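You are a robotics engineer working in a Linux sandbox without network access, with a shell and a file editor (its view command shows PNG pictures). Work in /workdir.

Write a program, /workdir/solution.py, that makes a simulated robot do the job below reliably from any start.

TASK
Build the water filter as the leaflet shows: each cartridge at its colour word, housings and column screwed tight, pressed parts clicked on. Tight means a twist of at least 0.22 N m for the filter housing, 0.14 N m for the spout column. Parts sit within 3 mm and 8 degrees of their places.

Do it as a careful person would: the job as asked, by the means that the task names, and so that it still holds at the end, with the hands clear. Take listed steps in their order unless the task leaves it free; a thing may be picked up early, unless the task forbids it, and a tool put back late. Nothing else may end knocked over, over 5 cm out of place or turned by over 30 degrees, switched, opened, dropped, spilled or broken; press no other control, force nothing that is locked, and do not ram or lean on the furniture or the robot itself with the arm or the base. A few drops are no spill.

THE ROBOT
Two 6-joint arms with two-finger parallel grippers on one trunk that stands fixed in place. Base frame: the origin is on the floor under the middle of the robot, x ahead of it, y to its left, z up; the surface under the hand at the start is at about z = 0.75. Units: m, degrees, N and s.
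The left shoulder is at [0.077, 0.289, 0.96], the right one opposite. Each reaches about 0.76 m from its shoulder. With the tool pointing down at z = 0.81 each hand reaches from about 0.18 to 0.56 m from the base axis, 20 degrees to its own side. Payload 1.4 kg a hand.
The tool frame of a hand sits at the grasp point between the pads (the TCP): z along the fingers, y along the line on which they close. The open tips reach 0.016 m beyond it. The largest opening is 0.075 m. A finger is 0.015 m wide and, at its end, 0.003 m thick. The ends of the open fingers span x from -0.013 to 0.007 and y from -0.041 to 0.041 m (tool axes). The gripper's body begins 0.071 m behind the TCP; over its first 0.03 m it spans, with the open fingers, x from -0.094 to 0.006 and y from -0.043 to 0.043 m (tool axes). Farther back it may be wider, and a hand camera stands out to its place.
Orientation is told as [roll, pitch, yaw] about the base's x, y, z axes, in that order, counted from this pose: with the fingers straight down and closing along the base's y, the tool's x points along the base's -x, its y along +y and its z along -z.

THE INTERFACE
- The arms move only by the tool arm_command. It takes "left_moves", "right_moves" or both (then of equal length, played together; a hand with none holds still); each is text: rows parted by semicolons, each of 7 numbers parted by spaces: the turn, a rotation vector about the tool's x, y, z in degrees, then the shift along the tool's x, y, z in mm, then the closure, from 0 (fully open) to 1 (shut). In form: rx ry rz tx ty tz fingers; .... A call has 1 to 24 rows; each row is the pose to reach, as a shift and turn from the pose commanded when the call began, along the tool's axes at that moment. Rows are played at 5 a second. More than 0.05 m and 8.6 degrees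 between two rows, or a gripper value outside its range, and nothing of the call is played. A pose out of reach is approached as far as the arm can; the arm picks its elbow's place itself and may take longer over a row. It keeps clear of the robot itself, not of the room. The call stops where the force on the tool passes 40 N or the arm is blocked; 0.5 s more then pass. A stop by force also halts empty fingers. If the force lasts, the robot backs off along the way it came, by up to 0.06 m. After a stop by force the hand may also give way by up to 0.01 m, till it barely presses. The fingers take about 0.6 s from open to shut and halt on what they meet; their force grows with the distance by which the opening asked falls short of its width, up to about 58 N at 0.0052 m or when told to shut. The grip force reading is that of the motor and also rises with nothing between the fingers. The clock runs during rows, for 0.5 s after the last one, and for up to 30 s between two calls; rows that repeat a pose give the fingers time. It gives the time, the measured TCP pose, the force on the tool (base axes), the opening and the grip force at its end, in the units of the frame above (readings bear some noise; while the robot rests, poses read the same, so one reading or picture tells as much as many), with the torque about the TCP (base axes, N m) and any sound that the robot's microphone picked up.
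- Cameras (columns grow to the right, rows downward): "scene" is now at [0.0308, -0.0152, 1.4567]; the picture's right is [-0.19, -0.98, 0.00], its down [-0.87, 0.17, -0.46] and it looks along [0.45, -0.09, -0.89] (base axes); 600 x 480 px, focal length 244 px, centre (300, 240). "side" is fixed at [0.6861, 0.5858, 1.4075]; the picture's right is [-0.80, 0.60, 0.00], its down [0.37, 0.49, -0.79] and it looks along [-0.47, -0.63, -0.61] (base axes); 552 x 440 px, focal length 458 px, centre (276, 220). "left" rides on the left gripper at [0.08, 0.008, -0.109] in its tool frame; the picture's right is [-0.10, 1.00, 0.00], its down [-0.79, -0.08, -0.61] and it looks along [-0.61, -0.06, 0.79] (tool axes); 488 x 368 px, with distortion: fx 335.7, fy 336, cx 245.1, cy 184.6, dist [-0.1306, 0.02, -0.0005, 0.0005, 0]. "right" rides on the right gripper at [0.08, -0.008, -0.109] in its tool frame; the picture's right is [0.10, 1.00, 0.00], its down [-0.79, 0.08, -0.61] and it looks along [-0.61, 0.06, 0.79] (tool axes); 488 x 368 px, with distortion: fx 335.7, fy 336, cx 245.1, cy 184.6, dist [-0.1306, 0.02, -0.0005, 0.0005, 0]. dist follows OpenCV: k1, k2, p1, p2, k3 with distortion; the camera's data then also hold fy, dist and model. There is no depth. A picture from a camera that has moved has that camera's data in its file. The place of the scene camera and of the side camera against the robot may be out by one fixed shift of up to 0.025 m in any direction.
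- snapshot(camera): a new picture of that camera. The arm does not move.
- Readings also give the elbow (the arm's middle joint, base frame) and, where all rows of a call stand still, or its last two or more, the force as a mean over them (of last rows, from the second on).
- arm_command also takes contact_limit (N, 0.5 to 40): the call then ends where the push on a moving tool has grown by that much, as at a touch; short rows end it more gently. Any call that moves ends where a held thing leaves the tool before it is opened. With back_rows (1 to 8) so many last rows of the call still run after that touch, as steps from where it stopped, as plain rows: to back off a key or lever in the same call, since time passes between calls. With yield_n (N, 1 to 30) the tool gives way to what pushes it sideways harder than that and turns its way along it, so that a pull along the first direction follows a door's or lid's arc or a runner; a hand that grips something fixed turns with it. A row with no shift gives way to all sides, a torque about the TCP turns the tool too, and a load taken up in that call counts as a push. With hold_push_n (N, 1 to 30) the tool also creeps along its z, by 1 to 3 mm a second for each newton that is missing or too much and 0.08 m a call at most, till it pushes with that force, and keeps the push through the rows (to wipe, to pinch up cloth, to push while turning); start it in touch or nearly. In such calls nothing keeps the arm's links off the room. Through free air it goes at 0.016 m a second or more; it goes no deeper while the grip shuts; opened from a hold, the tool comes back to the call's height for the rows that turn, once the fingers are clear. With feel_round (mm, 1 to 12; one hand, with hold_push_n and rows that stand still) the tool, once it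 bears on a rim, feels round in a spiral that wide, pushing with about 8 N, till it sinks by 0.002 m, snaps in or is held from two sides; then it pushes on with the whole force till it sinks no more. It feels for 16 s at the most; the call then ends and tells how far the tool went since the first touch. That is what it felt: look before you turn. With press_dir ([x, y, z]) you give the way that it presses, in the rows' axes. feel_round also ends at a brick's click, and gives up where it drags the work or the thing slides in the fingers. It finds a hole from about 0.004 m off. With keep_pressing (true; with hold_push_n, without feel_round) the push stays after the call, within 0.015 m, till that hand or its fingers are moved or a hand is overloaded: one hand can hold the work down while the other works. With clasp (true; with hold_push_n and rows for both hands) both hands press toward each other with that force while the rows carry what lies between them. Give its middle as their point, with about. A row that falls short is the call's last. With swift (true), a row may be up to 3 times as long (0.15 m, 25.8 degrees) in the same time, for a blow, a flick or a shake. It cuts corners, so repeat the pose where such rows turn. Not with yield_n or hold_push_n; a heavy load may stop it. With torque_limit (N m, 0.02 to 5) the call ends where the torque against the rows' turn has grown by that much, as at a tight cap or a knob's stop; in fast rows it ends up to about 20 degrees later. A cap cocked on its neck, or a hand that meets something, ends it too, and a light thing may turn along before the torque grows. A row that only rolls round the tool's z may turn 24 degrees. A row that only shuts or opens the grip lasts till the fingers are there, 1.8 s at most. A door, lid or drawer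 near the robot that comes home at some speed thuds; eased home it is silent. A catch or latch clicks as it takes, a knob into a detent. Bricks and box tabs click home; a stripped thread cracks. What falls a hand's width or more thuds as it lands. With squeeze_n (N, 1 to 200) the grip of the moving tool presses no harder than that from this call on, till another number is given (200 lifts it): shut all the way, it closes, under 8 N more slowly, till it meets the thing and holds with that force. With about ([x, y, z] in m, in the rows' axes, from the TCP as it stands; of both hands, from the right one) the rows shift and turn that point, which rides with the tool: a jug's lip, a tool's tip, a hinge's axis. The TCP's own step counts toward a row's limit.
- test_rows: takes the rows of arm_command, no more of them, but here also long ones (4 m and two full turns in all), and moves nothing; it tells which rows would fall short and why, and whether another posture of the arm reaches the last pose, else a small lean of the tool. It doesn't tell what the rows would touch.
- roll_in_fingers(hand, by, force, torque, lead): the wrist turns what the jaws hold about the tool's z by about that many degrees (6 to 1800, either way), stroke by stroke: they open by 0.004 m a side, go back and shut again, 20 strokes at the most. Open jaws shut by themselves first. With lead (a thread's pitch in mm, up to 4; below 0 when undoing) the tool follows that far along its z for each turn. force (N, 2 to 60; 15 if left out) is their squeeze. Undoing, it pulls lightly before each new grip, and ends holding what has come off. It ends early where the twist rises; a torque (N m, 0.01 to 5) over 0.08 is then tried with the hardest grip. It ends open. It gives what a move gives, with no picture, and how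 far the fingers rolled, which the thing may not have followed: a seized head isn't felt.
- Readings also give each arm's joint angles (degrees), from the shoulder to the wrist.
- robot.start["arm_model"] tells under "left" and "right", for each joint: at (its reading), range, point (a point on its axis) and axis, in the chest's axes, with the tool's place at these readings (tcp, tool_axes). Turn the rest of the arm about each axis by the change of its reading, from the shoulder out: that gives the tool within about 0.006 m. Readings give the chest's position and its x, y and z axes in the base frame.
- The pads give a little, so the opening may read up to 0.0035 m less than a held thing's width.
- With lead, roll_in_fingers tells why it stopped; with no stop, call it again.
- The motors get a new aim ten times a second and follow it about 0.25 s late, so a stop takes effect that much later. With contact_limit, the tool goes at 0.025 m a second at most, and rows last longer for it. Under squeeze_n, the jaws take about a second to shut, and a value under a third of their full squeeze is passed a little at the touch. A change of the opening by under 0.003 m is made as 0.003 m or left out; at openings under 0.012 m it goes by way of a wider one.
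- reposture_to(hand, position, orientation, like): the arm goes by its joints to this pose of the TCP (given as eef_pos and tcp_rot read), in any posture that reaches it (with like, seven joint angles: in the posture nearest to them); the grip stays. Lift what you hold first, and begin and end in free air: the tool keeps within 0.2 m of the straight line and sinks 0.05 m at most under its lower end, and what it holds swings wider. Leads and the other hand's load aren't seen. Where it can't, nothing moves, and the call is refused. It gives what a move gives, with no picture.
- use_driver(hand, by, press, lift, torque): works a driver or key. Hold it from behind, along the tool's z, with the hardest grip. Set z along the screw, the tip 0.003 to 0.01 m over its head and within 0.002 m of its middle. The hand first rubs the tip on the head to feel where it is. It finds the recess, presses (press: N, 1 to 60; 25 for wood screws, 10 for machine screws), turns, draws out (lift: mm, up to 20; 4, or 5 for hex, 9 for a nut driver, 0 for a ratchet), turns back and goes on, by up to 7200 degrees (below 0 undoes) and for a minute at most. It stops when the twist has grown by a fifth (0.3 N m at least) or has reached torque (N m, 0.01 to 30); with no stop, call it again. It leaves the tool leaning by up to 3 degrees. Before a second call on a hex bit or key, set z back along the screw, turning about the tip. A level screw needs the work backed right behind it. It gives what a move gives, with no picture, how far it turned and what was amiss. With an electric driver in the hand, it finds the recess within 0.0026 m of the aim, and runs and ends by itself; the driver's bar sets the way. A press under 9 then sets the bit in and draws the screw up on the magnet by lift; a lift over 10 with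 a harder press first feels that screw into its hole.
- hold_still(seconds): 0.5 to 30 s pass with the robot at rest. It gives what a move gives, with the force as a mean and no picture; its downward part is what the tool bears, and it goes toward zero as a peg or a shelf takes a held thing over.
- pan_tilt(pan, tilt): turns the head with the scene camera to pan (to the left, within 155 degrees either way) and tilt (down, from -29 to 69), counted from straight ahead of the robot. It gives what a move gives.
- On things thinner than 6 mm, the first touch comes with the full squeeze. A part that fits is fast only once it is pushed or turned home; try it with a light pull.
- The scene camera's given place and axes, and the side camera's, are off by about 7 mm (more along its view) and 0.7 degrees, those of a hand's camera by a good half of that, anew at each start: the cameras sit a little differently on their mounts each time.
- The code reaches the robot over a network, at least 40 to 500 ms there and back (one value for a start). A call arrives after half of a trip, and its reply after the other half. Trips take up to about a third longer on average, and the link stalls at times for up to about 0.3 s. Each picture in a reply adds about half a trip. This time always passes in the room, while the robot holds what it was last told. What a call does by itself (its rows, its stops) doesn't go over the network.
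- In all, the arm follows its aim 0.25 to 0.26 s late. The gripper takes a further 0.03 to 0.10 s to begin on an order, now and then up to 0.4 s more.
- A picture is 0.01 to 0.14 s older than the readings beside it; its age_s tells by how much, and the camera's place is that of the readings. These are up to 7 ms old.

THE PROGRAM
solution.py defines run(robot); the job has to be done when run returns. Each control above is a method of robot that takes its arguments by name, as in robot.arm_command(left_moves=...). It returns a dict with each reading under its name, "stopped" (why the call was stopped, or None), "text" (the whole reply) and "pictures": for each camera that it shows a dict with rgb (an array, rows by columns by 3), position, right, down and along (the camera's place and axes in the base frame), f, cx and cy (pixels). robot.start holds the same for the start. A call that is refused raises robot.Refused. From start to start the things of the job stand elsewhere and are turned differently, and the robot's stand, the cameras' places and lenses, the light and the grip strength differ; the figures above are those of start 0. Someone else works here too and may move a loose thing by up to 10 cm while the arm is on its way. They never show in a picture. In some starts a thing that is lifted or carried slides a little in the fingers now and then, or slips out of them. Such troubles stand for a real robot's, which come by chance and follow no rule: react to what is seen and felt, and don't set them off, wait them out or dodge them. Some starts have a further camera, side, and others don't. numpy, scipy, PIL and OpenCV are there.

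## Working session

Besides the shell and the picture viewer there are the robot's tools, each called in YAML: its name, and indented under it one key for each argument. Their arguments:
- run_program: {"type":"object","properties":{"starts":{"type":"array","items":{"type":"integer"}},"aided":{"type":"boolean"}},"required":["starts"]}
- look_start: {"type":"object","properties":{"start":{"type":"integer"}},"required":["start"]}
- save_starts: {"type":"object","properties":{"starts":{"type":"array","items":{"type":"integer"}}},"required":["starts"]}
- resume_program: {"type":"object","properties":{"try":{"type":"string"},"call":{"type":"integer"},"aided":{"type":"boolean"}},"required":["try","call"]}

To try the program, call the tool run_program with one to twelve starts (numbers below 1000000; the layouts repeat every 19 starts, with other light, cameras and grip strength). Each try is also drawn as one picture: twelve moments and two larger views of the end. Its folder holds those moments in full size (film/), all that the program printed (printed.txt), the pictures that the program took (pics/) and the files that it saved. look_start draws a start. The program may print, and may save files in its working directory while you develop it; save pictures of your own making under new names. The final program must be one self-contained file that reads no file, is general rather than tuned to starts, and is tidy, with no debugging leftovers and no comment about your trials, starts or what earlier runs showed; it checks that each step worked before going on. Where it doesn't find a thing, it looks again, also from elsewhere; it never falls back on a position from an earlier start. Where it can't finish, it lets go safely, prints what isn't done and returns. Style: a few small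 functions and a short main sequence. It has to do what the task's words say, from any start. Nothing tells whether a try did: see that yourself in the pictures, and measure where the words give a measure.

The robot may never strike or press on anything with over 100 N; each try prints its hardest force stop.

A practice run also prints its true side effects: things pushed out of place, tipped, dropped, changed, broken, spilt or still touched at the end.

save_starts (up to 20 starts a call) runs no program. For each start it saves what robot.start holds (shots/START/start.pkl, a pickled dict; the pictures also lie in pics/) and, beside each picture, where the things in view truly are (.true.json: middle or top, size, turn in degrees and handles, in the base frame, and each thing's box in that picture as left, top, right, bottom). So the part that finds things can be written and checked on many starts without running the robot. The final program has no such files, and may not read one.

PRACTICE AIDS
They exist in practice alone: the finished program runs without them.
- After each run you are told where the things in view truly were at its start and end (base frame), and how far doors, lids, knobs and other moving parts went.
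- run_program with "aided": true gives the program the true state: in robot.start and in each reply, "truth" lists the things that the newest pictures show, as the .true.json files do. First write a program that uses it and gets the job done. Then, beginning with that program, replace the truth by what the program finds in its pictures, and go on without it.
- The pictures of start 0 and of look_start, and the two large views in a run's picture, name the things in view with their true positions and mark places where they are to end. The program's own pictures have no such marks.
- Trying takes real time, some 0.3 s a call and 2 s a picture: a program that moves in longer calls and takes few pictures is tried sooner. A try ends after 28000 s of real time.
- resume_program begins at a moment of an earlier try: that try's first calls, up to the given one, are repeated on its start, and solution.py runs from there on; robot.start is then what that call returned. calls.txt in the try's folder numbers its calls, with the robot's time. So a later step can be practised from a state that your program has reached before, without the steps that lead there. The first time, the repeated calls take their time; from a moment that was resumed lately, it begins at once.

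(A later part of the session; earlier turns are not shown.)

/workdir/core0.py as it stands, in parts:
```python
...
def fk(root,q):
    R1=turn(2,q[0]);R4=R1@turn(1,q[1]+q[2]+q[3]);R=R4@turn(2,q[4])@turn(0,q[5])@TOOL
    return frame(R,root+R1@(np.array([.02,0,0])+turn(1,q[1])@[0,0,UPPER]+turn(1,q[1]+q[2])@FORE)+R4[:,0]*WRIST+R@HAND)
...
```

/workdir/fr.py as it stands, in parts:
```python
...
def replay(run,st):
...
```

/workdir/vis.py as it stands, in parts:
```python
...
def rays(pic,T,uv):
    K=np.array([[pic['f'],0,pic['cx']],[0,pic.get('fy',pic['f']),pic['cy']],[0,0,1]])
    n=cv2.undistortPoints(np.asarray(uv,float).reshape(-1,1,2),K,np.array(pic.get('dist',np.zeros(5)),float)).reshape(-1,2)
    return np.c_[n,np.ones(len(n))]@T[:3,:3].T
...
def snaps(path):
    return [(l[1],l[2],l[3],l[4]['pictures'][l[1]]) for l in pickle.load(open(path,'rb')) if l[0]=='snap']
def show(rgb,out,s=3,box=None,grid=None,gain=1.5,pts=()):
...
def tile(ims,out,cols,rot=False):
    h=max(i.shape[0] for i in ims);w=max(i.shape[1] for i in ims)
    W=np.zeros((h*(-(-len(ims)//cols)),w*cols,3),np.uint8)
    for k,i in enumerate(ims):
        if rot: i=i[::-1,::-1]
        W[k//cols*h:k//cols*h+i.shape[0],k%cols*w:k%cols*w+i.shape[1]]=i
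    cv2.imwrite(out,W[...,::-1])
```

View /workdir/v/a.png

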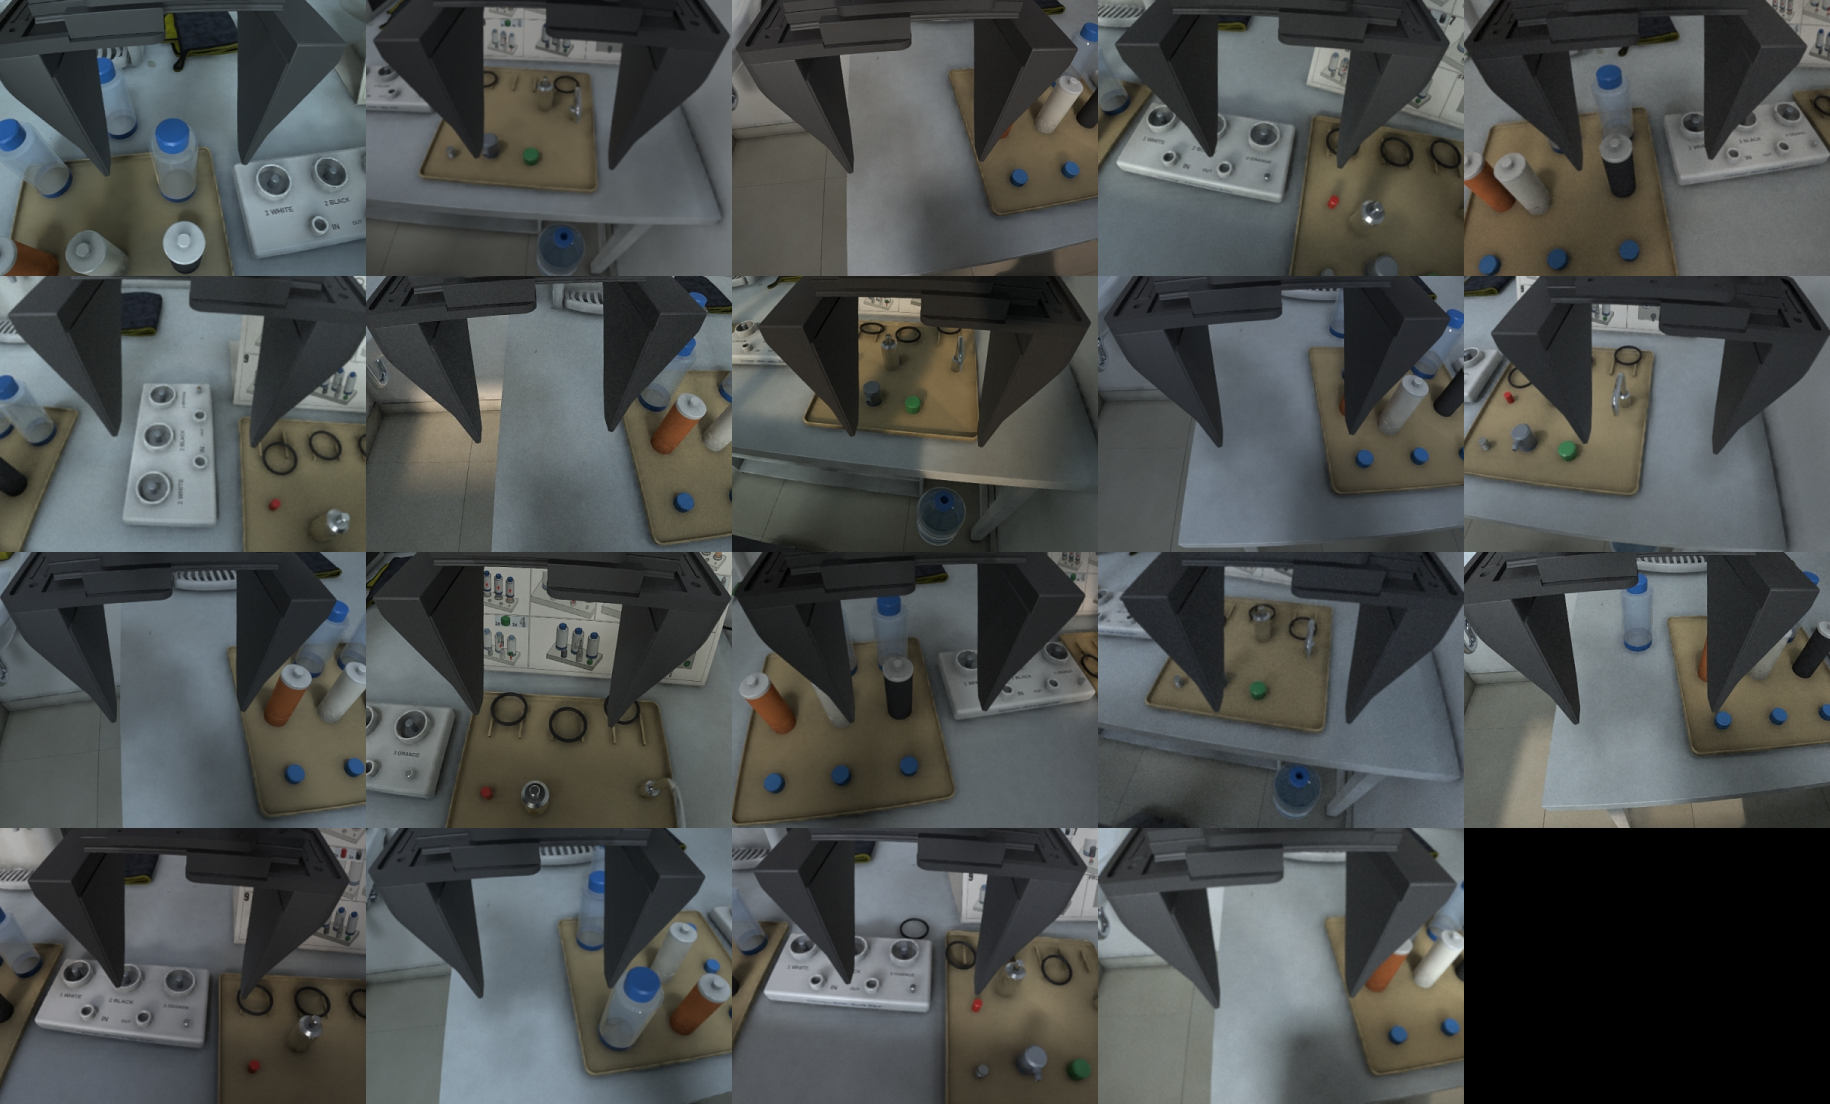

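```bash
cd /workdir && ls runs/005_start4 | head; head -c 1500 runs/005_start4/calls.txt; echo; cat fr.py; python3 -c "
import pickle
L=pickle.load(open('runs/005_start4/log.pkl','rb'))
print(L[14][4]['text'])
"
```

```text
calls.txt
film
film.png
log.pkl
pics
printed.txt
solution.py
1 3.5 s arm_command
2 6.9 s arm_command
3 8.4 s arm_command
4 8.5 s snapshot
5 10.3 s arm_command
6 10.4 s snapshot
7 12.2 s arm_command
8 12.3 s snapshot
9 14.3 s arm_command
10 14.4 s snapshot
11 18.6 s arm_command
12 22.2 s arm_command
13 23.3 s arm_command
14 24.3 s arm_command
15 25.4 s arm_command
16 26.5 s arm_command
17 27.5 s arm_command
18 27.7 s snapshot
19 31.2 s arm_command
20 32.3 s arm_command
21 33.3 s arm_command
22 34.4 s arm_command
23 35.5 s arm_command
24 35.6 s snapshot
25 37.4 s arm_command
26 38.4 s arm_command
27 39.5 s arm_command
28 40.5 s arm_command
29 41.6 s arm_command
30 42.7 s arm_command
31 42.8 s snapshot
32 44.4 s arm_command
33 45.4 s arm_command
34 46.5 s arm_command
35 47.5 s arm_command
36 47.7 s snapshot
37 49.6 s arm_command
38 50.7 s arm_command
39 51.8 s arm_command
40 52.8 s arm_command
41 53.9 s arm_command
42 55.0 s arm_command
43 55.1 s snapshot
44 57.5 s arm_command
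45 58.5 s arm_command
46 59.6 s arm_command
47 60.6 s arm_command
48 60.8 s snapshot
49 66.1 s arm_command
50 67.3 s arm_command
51 68.4 s arm_command
52 69.4 s arm_command
53 70.5 s arm_command
54 71.5 s arm_command
55 71.7 s snapshot
56 75.6 s arm_command
57 76.7 s arm_command
58 77.8 s arm_command
59 78.8 s arm_command
60 79.9 s arm_command
61 81.0 s arm_command
62 81.1 s snapshot
63 83.7 s arm_command
64 84.7 s arm_command
65 85.8 s arm_command
66 86.8 s arm_command
67 87.9 s arm_command
68 89.0 s arm_command
69 89.1 s snapshot
70 93.9 s arm_command
71 95.5 s ar
exec(open('core0.py').read())
import sys
def replay(run,st):
    Lg=pickle.load(open(f'runs/{run}/log.pkl','rb'));start=pickle.load(open(f'shots/{st}/start.pkl','rb'))
    gos=[l for l in Lg if l[0]=='go'];out=[]
    class Rb:
        Refused=Exception
        def __init__(s): s.start=dict(start,truth=gos[0][4]['truth']);s.i=0;s.C={}
        def arm_command(s,**k):
            side='left' if 'left_moves' in k else 'right';rows=[np.array(r.split(),float) for r in k[side+'_moves'].split(';')]
            r=gos[s.i][4];s.i+=1;root=np.array([.06,.3 if side=='left' else -.3,.96])
            if side not in s.C: s.C[side]=frame(Rotation.from_euler('xyz',start[side+'_tcp_rot'],degrees=True).as_matrix()@DOWN,start[side+'_eef_pos'])
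            s.C[side]=s.C[side]@twist(np.r_[rad(rows[-1][:3]),rows[-1][3:6]/1000])
            T=frame(Rotation.from_euler('xyz',r[side+'_tcp_rot'],degrees=True).as_matrix()@DOWN,r[side+'_eef_pos'])
            out.append((side,len(rows),np.degrees(ik(root,s.C[side])),np.degrees(ik(root,T)),r));return r
        def snapshot(s,**k): return {}
    g=dict(globals());src=open(f'runs/{run}/solution.py').read();exec(src,g);g['print']=lambda *a:0;g['save']=lambda:0
    g['run'](Rb());return out
if __name__=='__main__':
  for run,st in(('005_start4',4),('005_start15',15)):
    O=replay(run,st)
    for side in('right','left'):
        o=[x for x in O if x[0]==side];C=np.array([x[2] for x in o]);Q=np.array([x[3] for x in o]);D=np.diff(Q,axis=0);E=(C-Q)[1:];Q=Q[1:]
        print(run,side,[ (k) for x in o for k in extra(x[4])][:2])
        for j in range(6):
            f=lambda m:f'{m.sum():3d} {E[m,j].mean():5.2f}+-{E[m,j].std():.2f}' if m.any() else '-'
            print(' J',j+1,'big+',f(D[:,j]>2),'small+',f((D[:,j]>.15)&(D[:,j]<2)),'big-',f(D[:,j]<-2),'small-',f((D[:,j]<-.15)&(D[:,j]>-2)),'stuck %.2f %.2f'%(E[abs(D[:,j])<.1,j].min(),E[abs(D[:,j])<.1,j].max()))
    if st==15:
        for k in range(60,85): print(Q[k].round(0),D[k,1:4],E[k,1:4])
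time_s: 25.4
left_eef_pos: [0.2593, 0.4379, 0.9794]
left_tcp_rot: [0.0, -0.3, 45.1]
left_ft_force: [0.5, -0.2, 0.2]
left_ft_torque: [0.03, 0.02, 0.03]
left_width: 0.075
left_gripper_force: 0.1
left_joint angles: [-36.2, 2.6, 0.0, 102.0, 75.1, 90.0, 8.9]
left_elbow: [0.0861, 0.3192, 1.224]
right_eef_pos: [0.4302, -0.0472, 0.8617]
right_tcp_rot: [0.2, -13.0, 101.5]
right_ft_force: [1.2, 2.1, 0.4]
right_ft_torque: [0.0, 0.02, -0.02]
right_width: 0.075
right_gripper_force: 0.0
right_joint angles: [34.9, 42.0, 0.0, 72.9, 60.0, 78.0, -66.1]
right_elbow: [0.221, -0.187, 1.1559]
right joints allow a turn about the tool's z of: [190.0, -50.0]
chest position: [0.0, 0.0, 0.9598]
chest axes: [[1.0, 0.0, 0.0], [0.0, 1.0, 0.0], [0.0, 0.0, 1.0]]
```

```bash
cd /workdir && cat > st.py <<'E'
exec(open('fr.py').read().split("if __name__")[0])
def jac(root,q):
    T=fk(root,q);J=np.zeros((6,6))
    for j in range(6):
        U=fk(root,q+np.eye(6)[j]*1e-6);J[:3,j]=(U[:3,3]-T[:3,3])/1e-6;J[3:,j]=Rotation.from_matrix(U[:3,:3]@T[:3,:3].T).as_rotvec()/1e-6
    return J
for run,st in(('005_start4',4),('005_start15',15)):
    O=replay(run,st)
    for side in('right','left'):
        root=np.array([.06,.3 if side=='left' else -.3,.96])
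        o=[x for x in O if x[0]==side];E=np.array([x[2]-x[3] for x in o])
        tau=np.array([jac(root,rad(x[3])).T@np.r_[x[4][side+'_ft_force'],x[4][side+'_ft_torque']] for x in o])
        s=''
        for j in range(6):
            A=np.c_[E[:,j],np.ones(len(E))];c=np.linalg.lstsq(A,tau[:,j],rcond=None)[0];s+=f' J{j+1} K {c[0]*57.3:6.1f} off {c[1]:5.2f} res {np.std(A@c-tau[:,j])/abs(c[0]):.2f}deg |'
        print(run,side,s)
E
python3 st.py
```

```text
005_start4 right  J1 K  -22.9 off -0.02 res 0.56deg | J2 K    4.4 off  0.04 res 4.37deg | J3 K  -38.2 off -0.16 res 0.65deg | J4 K   31.2 off -0.12 res 0.78deg | J5 K   -0.4 off -0.00 res 14.05deg | J6 K   -1.5 off  0.01 res 2.25deg |
005_start4 left  J1 K   -5.5 off  0.01 res 2.90deg | J2 K    4.1 off  0.08 res 5.64deg | J3 K  -24.0 off -0.13 res 1.36deg | J4 K   24.1 off -0.10 res 1.18deg | J5 K   -2.4 off  0.01 res 2.40deg | J6 K   -4.4 off -0.00 res 0.93deg |
005_start15 right  J1 K   -4.6 off -0.00 res 2.53deg | J2 K    6.0 off  0.06 res 3.00deg | J3 K  -29.6 off -0.07 res 0.93deg | J4 K   13.1 off -0.04 res 1.76deg | J5 K   -1.3 off -0.00 res 4.10deg | J6 K   -2.3 off  0.00 res 1.44deg |
005_start15 left  J1 K  -13.8 off -0.02 res 0.97deg | J2 K    7.2 off  0.08 res 3.11deg | J3 K  -12.9 off -0.12 res 2.62deg | J4 K   15.1 off -0.10 res 1.98deg | J5 K    0.8 off -0.01 res 6.34deg | J6 K   -0.2 off -0.01 res 16.64deg |
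```

```bash
cd /workdir && cat >> st.py <<'E'
for k in range(20,50): print(o[k][1],E[k],tau[k],o[k][4]['left_ft_force'],o[k][4]['left_ft_torque'])
E
python3 st.py | tail -30
```

```text
2 [ 0.28 -0.55 -0.32 -0.22  0.3   0.53] [-0.1   1.08  1.29  0.81 -0.05  0.04] [-2.9, 2.2, -1.9] [-0.06, 0.0, 0.02]
2 [0.29 0.73 0.01 0.01 0.19 0.25] [-0.56  0.37  0.95  0.92 -0.2   0.05] [-3.6, 1.6, -0.2] [-0.02, 0.01, -0.02]
2 [ 0.33 -0.6   0.64 -0.44 -0.4  -0.19] [-0.18 -0.3  -1.09 -1.09 -0.1  -0.07] [3.4, -3.4, 0.0] [0.03, 0.07, -0.04]
2 [ 0.27 -0.56  0.03 -0.17 -0.39 -0.17] [0.44 0.47 0.44 0.21 0.19 0.07] [-0.1, 1.4, -0.9] [0.01, -0.01, -0.01]
8 [-0.16 -0.66 -0.5  -0.1  -0.55  0.58] [-0.06  0.25  0.07 -0.09  0.01 -0.03] [0.1, -0.4, -0.6] [0.03, -0.02, 0.03]
2 [-0.17 -0.5  -1.27  0.84 -0.54  0.36] [-0.03  0.65  0.5   0.16 -0.04 -0.04] [-0.6, 0.5, -1.4] [-0.03, 0.0, 0.03]
2 [-0.2   0.65 -0.12  0.29 -0.35 -0.25] [-0.41  0.57  0.95  0.76 -0.09 -0.02] [-2.8, 1.9, -0.9] [0.01, -0.06, -0.01]
2 [-0.26 -0.81 -0.11 -0.13  0.27 -0.25] [ 0.12 -0.29 -0.61 -0.54  0.02 -0.02] [1.6, -1.5, 0.3] [-0.02, 0.01, 0.02]
2 [-0.19 -0.77  0.03 -0.11  0.14 -0.22] [0.06 0.37 0.42 0.25 0.03 0.02] [-0.6, 0.9, -0.7] [0.0, -0.01, -0.01]
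2 [-0.12 -0.82  0.81 -0.14 -0.25 -0.18] [-0.25 -0.77 -1.24 -0.97 -0.07 -0.01] [2.3, -3.4, 1.2] [0.02, 0.0, -0.02]
7 [ 0.42  0.34  0.47  0.12  0.2  -0.14] [-0.24 -0.12  0.19  0.42 -0.13  0.03] [-1.6, 1.1, 0.5] [-0.07, 0.0, -0.01]
2 [ 0.33 -0.55  0.36 -0.4  -0.42 -0.21] [-0.23 -0.12 -0.25 -0.32 -0.07 -0.03] [0.6, -1.3, 0.0] [0.01, 0.0, -0.02]
2 [ 0.24 -0.52 -0.71  0.09 -0.28 -0.23] [-0.    0.46  0.21 -0.03  0.03  0.  ] [0.0, 0.0, -1.0] [0.0, -0.02, 0.0]
2 [ 0.08  0.95 -1.21  0.46  0.21 -0.19] [ 0.04  0.29  0.71  0.96 -0.    0.11] [-2.6, 3.1, 0.1] [-0.04, 0.01, -0.02]
2 [ 0.23  1.04 -2.07  0.7   0.13 -0.21] [-0.28 -0.47 -0.73 -0.84 -0.11 -0.15] [2.0, -3.2, 0.4] [0.05, 0.02, 0.04]
2 [ 0.1  -0.65  2.93 -1.51  0.08 -0.14] [0.21 0.17 0.38 0.56 0.07 0.07] [-1.3, 2.1, 0.0] [-0.03, -0.01, 0.0]
13 [-0.33 -0.82  0.02 -0.47  0.49 -0.34] [-0.33 -0.01 -0.58 -0.68 -0.11 -0.1 ] [1.4, -2.6, -0.5] [0.01, 0.02, -0.02]
2 [-0.38 -0.8  -1.52  0.53  0.46 -0.38] [ 0.15  0.45  0.14 -0.11  0.06  0.04] [0.7, -0.2, -1.0] [0.03, 0.0, -0.05]
2 [-0.16 -0.86 -0.31  0.13  0.29 -0.28] [ 0.08  0.27  0.26  0.14 -0.    0.02] [-0.3, 0.6, -0.5] [-0.03, -0.01, 0.0]
2 [-0.02 -0.64 -0.3  -0.38 -0.35 -0.1 ] [-0.07 -0.02 -0.32 -0.39  0.01 -0.06] [0.9, -1.2, -0.3] [-0.01, -0.04, -0.02]
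2 [-0.19  0.96 -1.73 -0.14 -0.34  0.49] [0.3  0.65 0.75 0.52 0.07 0.11] [-0.7, 1.8, -0.9] [0.04, 0.03, -0.01]
2 [ 0.06  1.09 -1.98  0.82 -0.34  0.25] [-0.19  0.38  0.35  0.17 -0.1  -0.04] [-0.9, 0.3, -0.7] [-0.02, -0.02, 0.06]
20 [ 0.39  2.29 -4.64  2.44 -0.51  0.48] [-0.25  0.03  0.25  0.42 -0.08 -0.06] [-1.6, 0.9, 0.3] [-0.01, -0.01, 0.0]
11 [ 0.33 -0.77 -0.11 -0.32 -0.57  0.47] [-0.29 -0.31 -1.06 -1.37 -0.07  0.23] [3.9, -4.4, -0.4] [0.06, 0.03, 0.0]
2 [ 0.3  -0.8   0.45 -0.65 -0.52  0.41] [ 0.17  0.2   0.08 -0.02  0.05 -0.02] [0.3, 0.1, -0.4] [0.01, 0.01, 0.03]
2 [ 0.27 -0.54 -0.6  -0.11 -0.48  0.26] [-0.13 -0.67 -0.97 -0.92 -0.02  0.13] [2.6, -2.8, 0.6] [0.02, 0.0, 0.02]
2 [ 0.1  -0.48  0.26 -0.11 -0.26 -0.23] [-0.24 -0.04  0.13  0.22 -0.04 -0.03] [-1.1, 0.4, 0.2] [0.0, -0.06, -0.01]
2 [ 0.01 -0.16  0.49 -0.71  0.08 -0.13] [-0.06  0.03  0.16  0.21 -0.04  0.  ] [-0.7, 0.6, 0.1] [-0.03, 0.01, -0.04]
2 [ 0.2   1.18 -0.84 -0.36 -0.45  0.45] [-0.22 -0.1   0.5   0.82 -0.08 -0.15] [-2.7, 1.9, 0.9] [0.01, 0.02, 0.0]
22 [ 0.32 -0.85 -0.23 -0.33  0.4  -0.42] [ 0.39 -0.62 -1.26 -1.14  0.06 -0.07] [4.2, -3.0, 0.4] [0.02, 0.07, -0.04]
```

```bash
cd /workdir && cat tri.py | head -50; cat em3.py; python3 -c "
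from vis import *
S=snaps('runs/005_start4/log.pkl')
ims=[show(s[3]['rgb'],None,2,gain=2,grid=20) for s in S if s[1] in('w0.075','w0.04','w0')]
print([(s[0],s[1],s[2][s[0]+'_width']) for s in S if s[1]!='base'])
tile([ims[0],ims[2],ims[4],ims[5]],'v/a.png',2)
"
```

```text
from vis import *
import json
def tri(obs):
    A=0;b=0
    for s,uv in obs:
        c=json.load(open(f'shots/{s}/pics/000_scene.json'));T=camT(c);d=rays(c,T,[uv])[0];d/=np.linalg.norm(d);M=np.eye(3)-np.outer(d,d);A=A+M;b=b+M@T[:3,3]
    return np.linalg.solve(A,b)
print('platform top corner',tri([(8,(400,95)),(9,(355,72)),(7,(289,87)),(2,(414,124)),(1,(531,244))]))
c=json.load(open('shots/8/pics/000_scene.json'));print('below',onplane(c,camT(c),[(401,122)],.83),onplane(c,camT(c),[(401,122)],.80))
c=json.load(open('shots/1/pics/000_scene.json'));print('edge start1 (bx=.55)',onplane(c,camT(c),[(232,478),(400,295),(500,190)],.75),'trays',onplane(c,camT(c),[(320,355),(222,475),(225,277),(410,265),(478,191),(313,192),(385,136)],.755),'leaflet',onplane(c,camT(c),[(305,183),(400,100)],.75))
print(tri([(1,(252,71)),(5,(403,117)),(3,(255,52))]),tri([(1,(252,71)),(7,(0,0))]) if 0 else '')
CM,X=pickle.load(open('cm.pkl','rb'))
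for run,h in CM:
    S=[s for s in snaps(f'runs/{run}/log.pkl') if s[0]==h and s[2][h+'_width']>.074]
    g=np.percentile([cv2.GaussianBlur(s[3]['rgb'].astype(np.float32).mean(2),(0,0),.5) for s in S],75,axis=0)
    tips=[]
    for sg in(-1,1):
        u,v=proj(S[0][3],CM[run,h],[.005,sg*.039,.014]).astype(int);w=cv2.resize(g[v-20:v+25,u-20:u+20],None,fx=8,fy=8,interpolation=cv2.INTER_CUBIC)
        m=w<(np.percentile(w,5)+np.median(w[:60]))/2;ys,xs=np.nonzero(m);top=ys.min();tips.append([u-20+(xs[ys<top+24].mean()+.5)/8-.5,v-20+(top+.5)/8-.5])
    d=rays(S[0][3],CM[run,h],tips);o=CM[run,h][:3,3]
    t=np.linalg.lstsq(np.c_[-d[0],d[1]],[0,.078,0],rcond=None)[0];print(run,h,np.round(tips,1).ravel(),(o+d[0]*t[0])*1000,(o+d[1]*t[1])*1000)
exec(open('em2.py').read())
for use in([1,1,1,0],[1,1,0,1],[1,0,0,1]):
    x=fit(use)
    if use==[1,1,0,1]:
        for n,k in enumerate(D): p=x[16+24*n:40+24*n];print(k,np.degrees(p[:9]),p[9:12]*1000,np.degrees(p[18:21]),p[21:]*1000)
[('right', 'w0.075', 0.075), ('right', 'w0.04', 0.04), ('right', 'w0', 0.0), ('right', 'w0.075', 0.075), ('left', 'w0.075', 0.075), ('left', 'w0.04', 0.04), ('left', 'w0', 0.0), ('left', 'w0.075', 0.075)]
```

View /workdir/v/a.png

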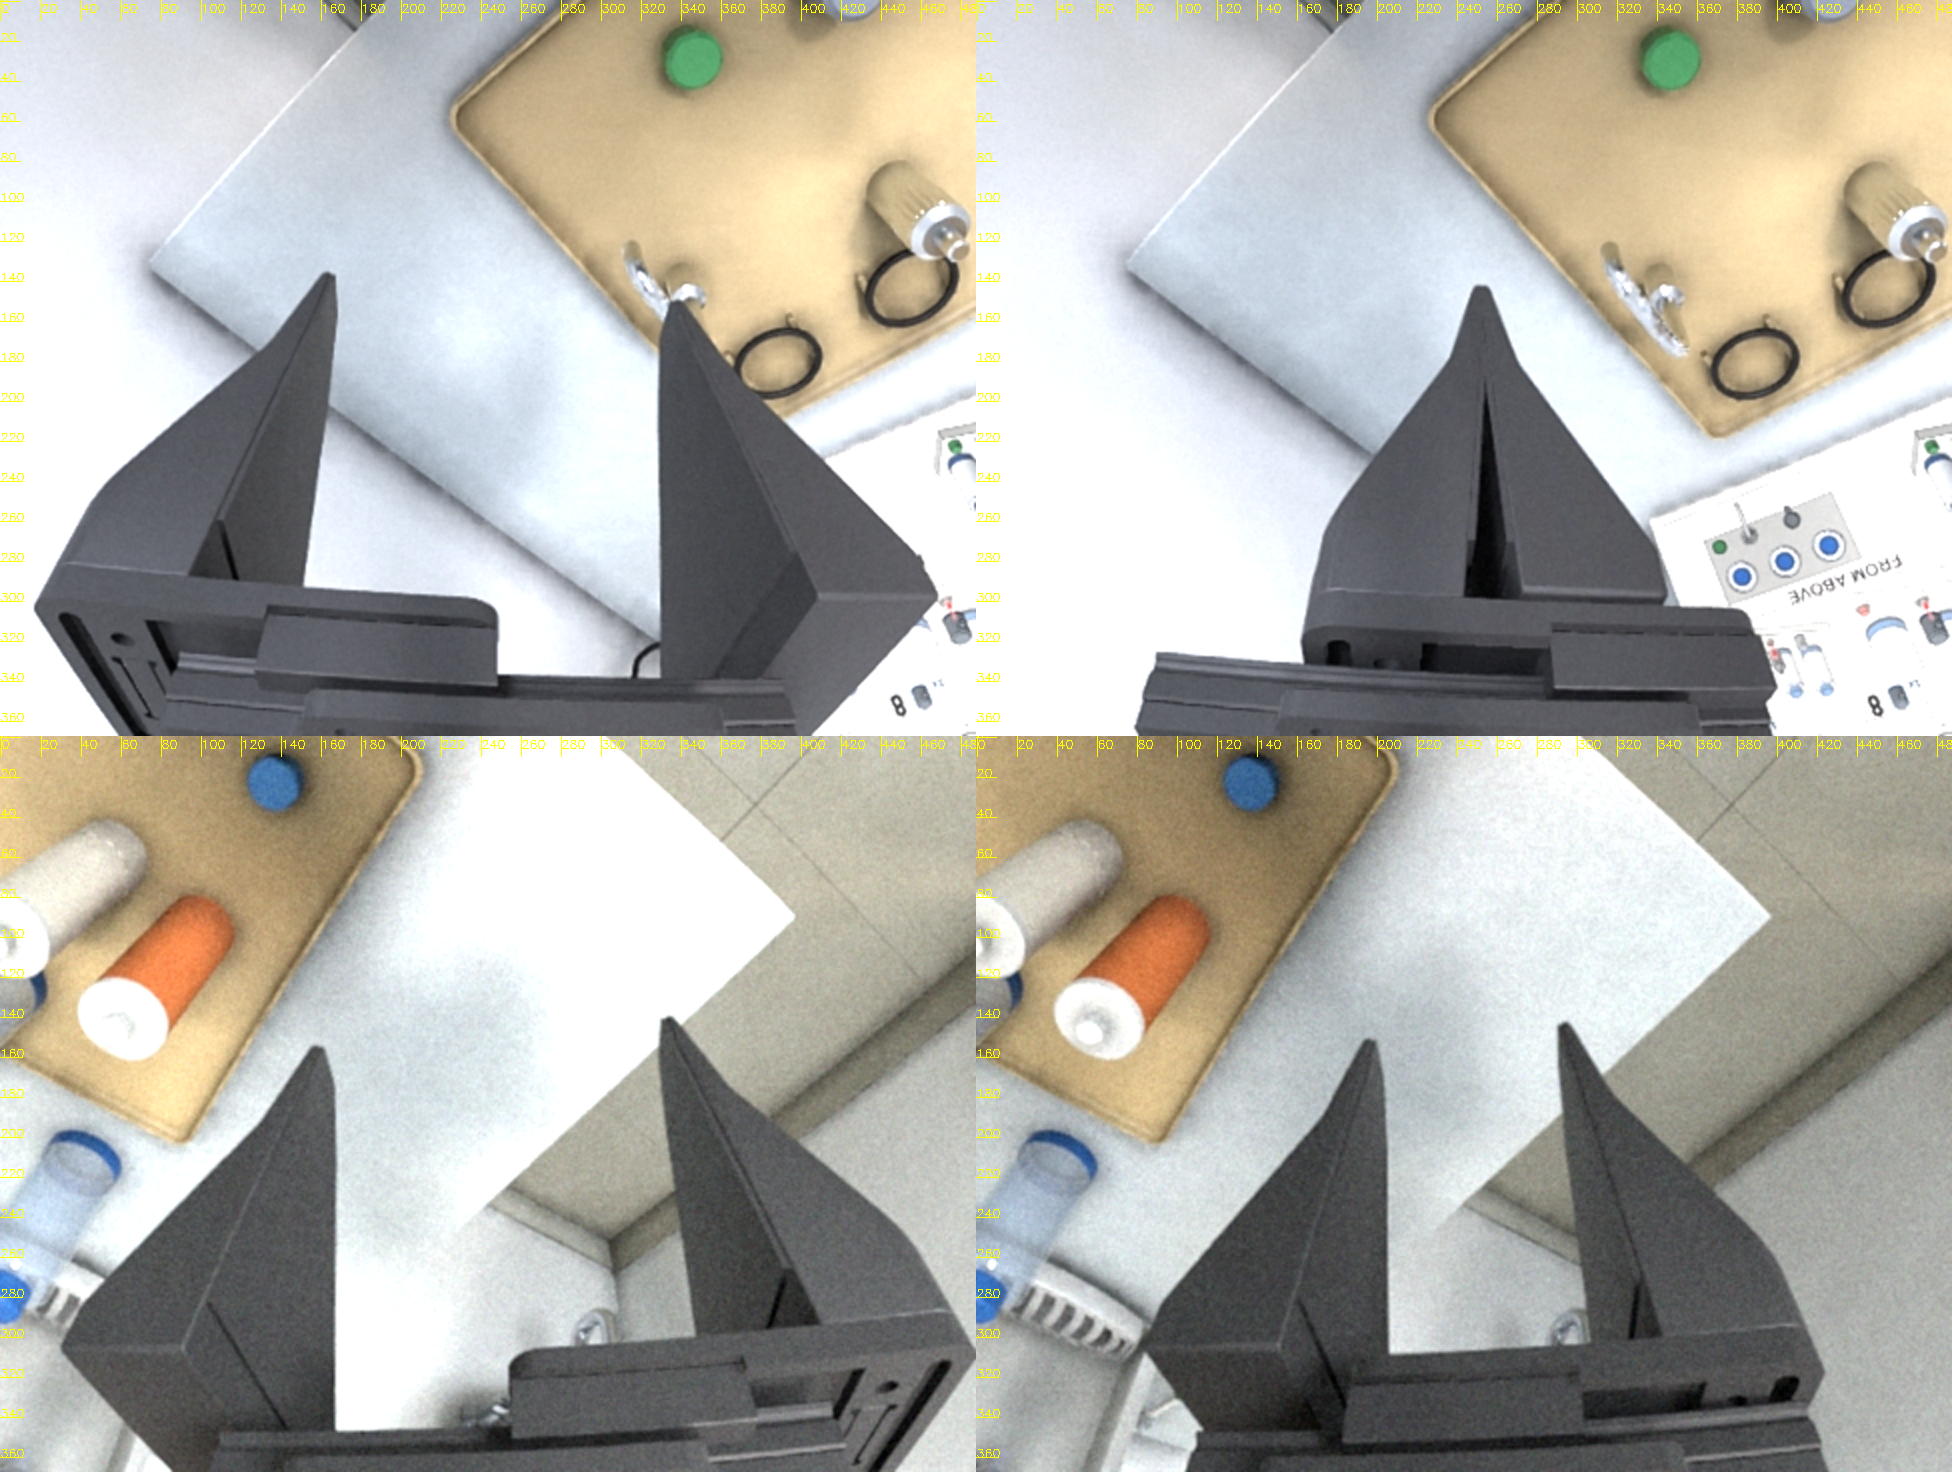

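```bash
cd /workdir && cat > fs.py <<'E'
from vis import *
CM,X=pickle.load(open('cm.pkl','rb'))
for run,h in CM:
    S=[s for s in snaps(f'runs/{run}/log.pkl') if s[0]==h and s[2][h+'_width']>.074]
    g=np.percentile([cv2.GaussianBlur(s[3]['rgb'].astype(np.float32).mean(2),(0,0),.5) for s in S],75,axis=0)
    pic=S[0][3];C=CM[run,h];o=C[:3,3];print(run,h,o*1000)
    lo=np.percentile(g[200:260],5);hi=np.median(g[100:135]);th=(np.percentile(g[170:200][g[170:200]<(lo+hi)/2],50)+hi)/2
    for sg in(-1,1):
        out=[];inn=[]
        for v in range(135,300):
            row=g[v];m=row<th;idx=np.nonzero(m[:248] if sg<0 else m[248:])[0]+(0 if sg<0 else 248)
            if len(idx)<3: continue
            a,b=idx[0],idx[-1]
            if b>=487: continue
            ua=a-(th-row[a])/(row[a-1]-row[a]);ub=b+(th-row[b])/(row[b+1]-row[b])
            uo,ui=(ua,ub) if sg<0 else (ub,ua)
            d=rays(pic,C,[(uo,v),(ui,v)]);n=np.array([1,0,.08]);t=(.0063+.08*.0137-o@n)/(d[0]@n);out.append(o+d[0]*t);inn.append(o+d[1]*(sg*.0375-o[1])/d[1,1])
        out=np.array(out)*1000;inn=np.array(inn)*1000
        print('  ',sg,'outer y',np.interp([-12,-8,-4,0,5,10,20,30,35],-out[:,2],abs(out[:,1])-37.5).round(1))
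        if 1: print('      inner',[tuple(p[[0,2]].round(0).astype(int).tolist()) for p in inn[[1,5,10,15,20,25,30,50,70,90,110]]])
E
python3 fs.py
```

```text
004_start0 right [  76.3926  -10.0093 -104.4311]
   -1 outer y [ 2.1  2.5  3.1  3.6  4.1  4.7  7.  10.2 11.9]
      inner [(2, 21), (0, 22), (-3, 23), (-6, 22), (-8, 22), (-10, 21), (-12, 20), (-18, 13), (-23, 6), (-27, -3), (-32, -10)]
   1 outer y [67.3 65.2 63.2 58.1 52.4 41.2  8.4 11.5 13.1]
      inner [(4, 12), (2, 12), (-1, 12), (-3, 11), (-6, 9), (-7, 7), (-9, 6), (-14, -1), (-19, -8), (-24, -15), (-29, -21)]
005_start4 right [  81.0309  -11.1745 -115.311 ]
   -1 outer y [ 2.8  3.4  3.9  4.3  4.8  5.3  7.  10.2 11.9]
      inner [(5, 12), (3, 13), (1, 12), (-2, 13), (-4, 12), (-6, 10), (-7, 8), (-14, 2), (-19, -6), (-23, -14), (-27, -22)]
   1 outer y [1.5 2.  2.4 2.8 3.3 3.8 5.2 8.3 9.9]
      inner [(4, 14), (2, 14), (-1, 14), (-4, 14), (-6, 13), (-8, 11), (-9, 10), (-16, 3), (-22, -5), (-27, -12), (-32, -20)]
005_start4 left [  82.4323    7.1046 -111.7667]
   -1 outer y [ 4.   4.7  5.1  5.4  5.9  6.4  8.7 11.9 13.4]
      inner [(7, 13), (5, 14), (2, 13), (-1, 14), (-4, 13), (-5, 11), (-7, 10), (-13, 3), (-18, -5), (-23, -12), (-28, -20)]
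   1 outer y [ 2.6  3.1  3.6  4.1  4.6  5.2  7.5 10.8 12.5]
      inner [(5, 16), (2, 17), (0, 17), (-3, 18), (-6, 17), (-8, 16), (-9, 14), (-16, 8), (-21, 0), (-26, -8), (-31, -15)]
005_start15 right [  85.5042   -9.1232 -119.1441]
   -1 outer y [ 3.1  3.4  3.9  4.5  5.   5.5  7.1 10.5 12.1]
      inner [(6, 12), (4, 12), (1, 11), (-2, 12), (-4, 11), (-6, 9), (-7, 7), (-14, 1), (-19, -7), (-23, -16), (-28, -23)]
   1 outer y [ 1.5  2.   2.4  2.9  3.4  4.   5.5  9.1 10.8]
      inner [(4, 14), (2, 14), (-1, 15), (-4, 15), (-7, 14), (-9, 12), (-10, 10), (-17, 3), (-23, -5), (-28, -13), (-33, -21)]
005_start15 left [  74.3836    4.6582 -106.3349]
   -1 outer y [ 3.5  3.2  3.6 59.2 31.4  5.3  7.1 10.2 11.7]
      inner [(53, -60), (50, -58), (4, 13), (2, 14), (-1, 13), (-3, 13), (-6, 12), (-12, 7), (-17, 0), (-22, -8), (-27, -15)]
   1 outer y [ 3.2  3.2  3.3  3.8  4.3  4.8  6.7  9.9 11.6]
      inner [(1, 15), (-1, 16), (-3, 15), (-6, 15), (-8, 14), (-9, 12), (-10, 10), (-16, 4), (-21, -3), (-25, -11), (-30, -18)]
```

```bash
mkdir -p /workdir/src && cd /workdir && cat > mkwords.py <<'E'
import pickle,numpy as np,cv2,zlib,base64
Ts,m,lab,tpl,good,Hs,S=pickle.load(open('ba2.pkl','rb'))
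print(lab*1000,m*1000)
c=np.c_[lab[:,0]*.988,(lab[:,1]-.024)*.988+.026]*1000;print(c)
nom=np.array([(-82,-11),(0,-11),(82,-11),(-14,-42),(17,-42)]);HW=[20,20,22,7,10];HH=5;RES=.25
ims=[]
for t,cc,n,hw in zip(tpl,c,nom,HW):
    u,v=np.meshgrid(np.arange(-hw,hw+.01,RES),np.arange(-HH,HH+.01,RES))
    a=cv2.remap(t,((n[0]+u-cc[0])/.988/.25+(t.shape[1]-1)/2).astype(np.float32),((n[1]+v-cc[1])/.988/.25+(t.shape[0]-1)/2).astype(np.float32),cv2.INTER_CUBIC,borderMode=cv2.BORDER_REPLICATE)
    ims.append(a)
W=np.hstack(ims);sharp=W-.8*cv2.GaussianBlur(W,(0,0),2.5)
B=(sharp<-.16)&(W<.2)
cv2.imwrite('v/a.png',cv2.resize(np.vstack([np.clip(W[::-1]*50+160,0,255),255-B[::-1]*255]).astype(np.uint8),None,fx=3,fy=3,interpolation=cv2.INTER_NEAREST))
s=base64.b85encode(zlib.compress(np.packbits(B.T).tobytes(),9)).decode();print(B.shape,len(s));open('src/words.txt','w').write(s)
for sg in(1,1.5,2):
    b=cv2.GaussianBlur(-B.astype(np.float32),(0,0),sg);b=b-cv2.GaussianBlur(b,(0,0),12);print(np.corrcoef(b.ravel(),W.ravel())[0,1])
E
python3 mkwords.py
```

```text
[[-82.11412277 -12.84161922]
 [ -0.37831162 -13.26636502]
 [ 82.05427886 -13.73363231]
 [-14.36686838 -44.75547026]
 [ 17.21326485 -45.04936798]] [ 83.00000001  24.          44.20082658  20.19259774  23.28457192
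  41.4861766  -40.81433028  41.38153965   7.00015418  10.63885502
  30.          62.5         49.46738195   5.72821395]
[[-81.1287533  -10.39951979]
 [ -0.37377188 -10.81916864]
 [ 81.06962752 -11.28082872]
 [-14.19446596 -41.93040462]
 [ 17.00670567 -42.22077556]]
(41, 637) 1422
0.9395883023729336
0.9640265195179479
0.9732240820675843
```

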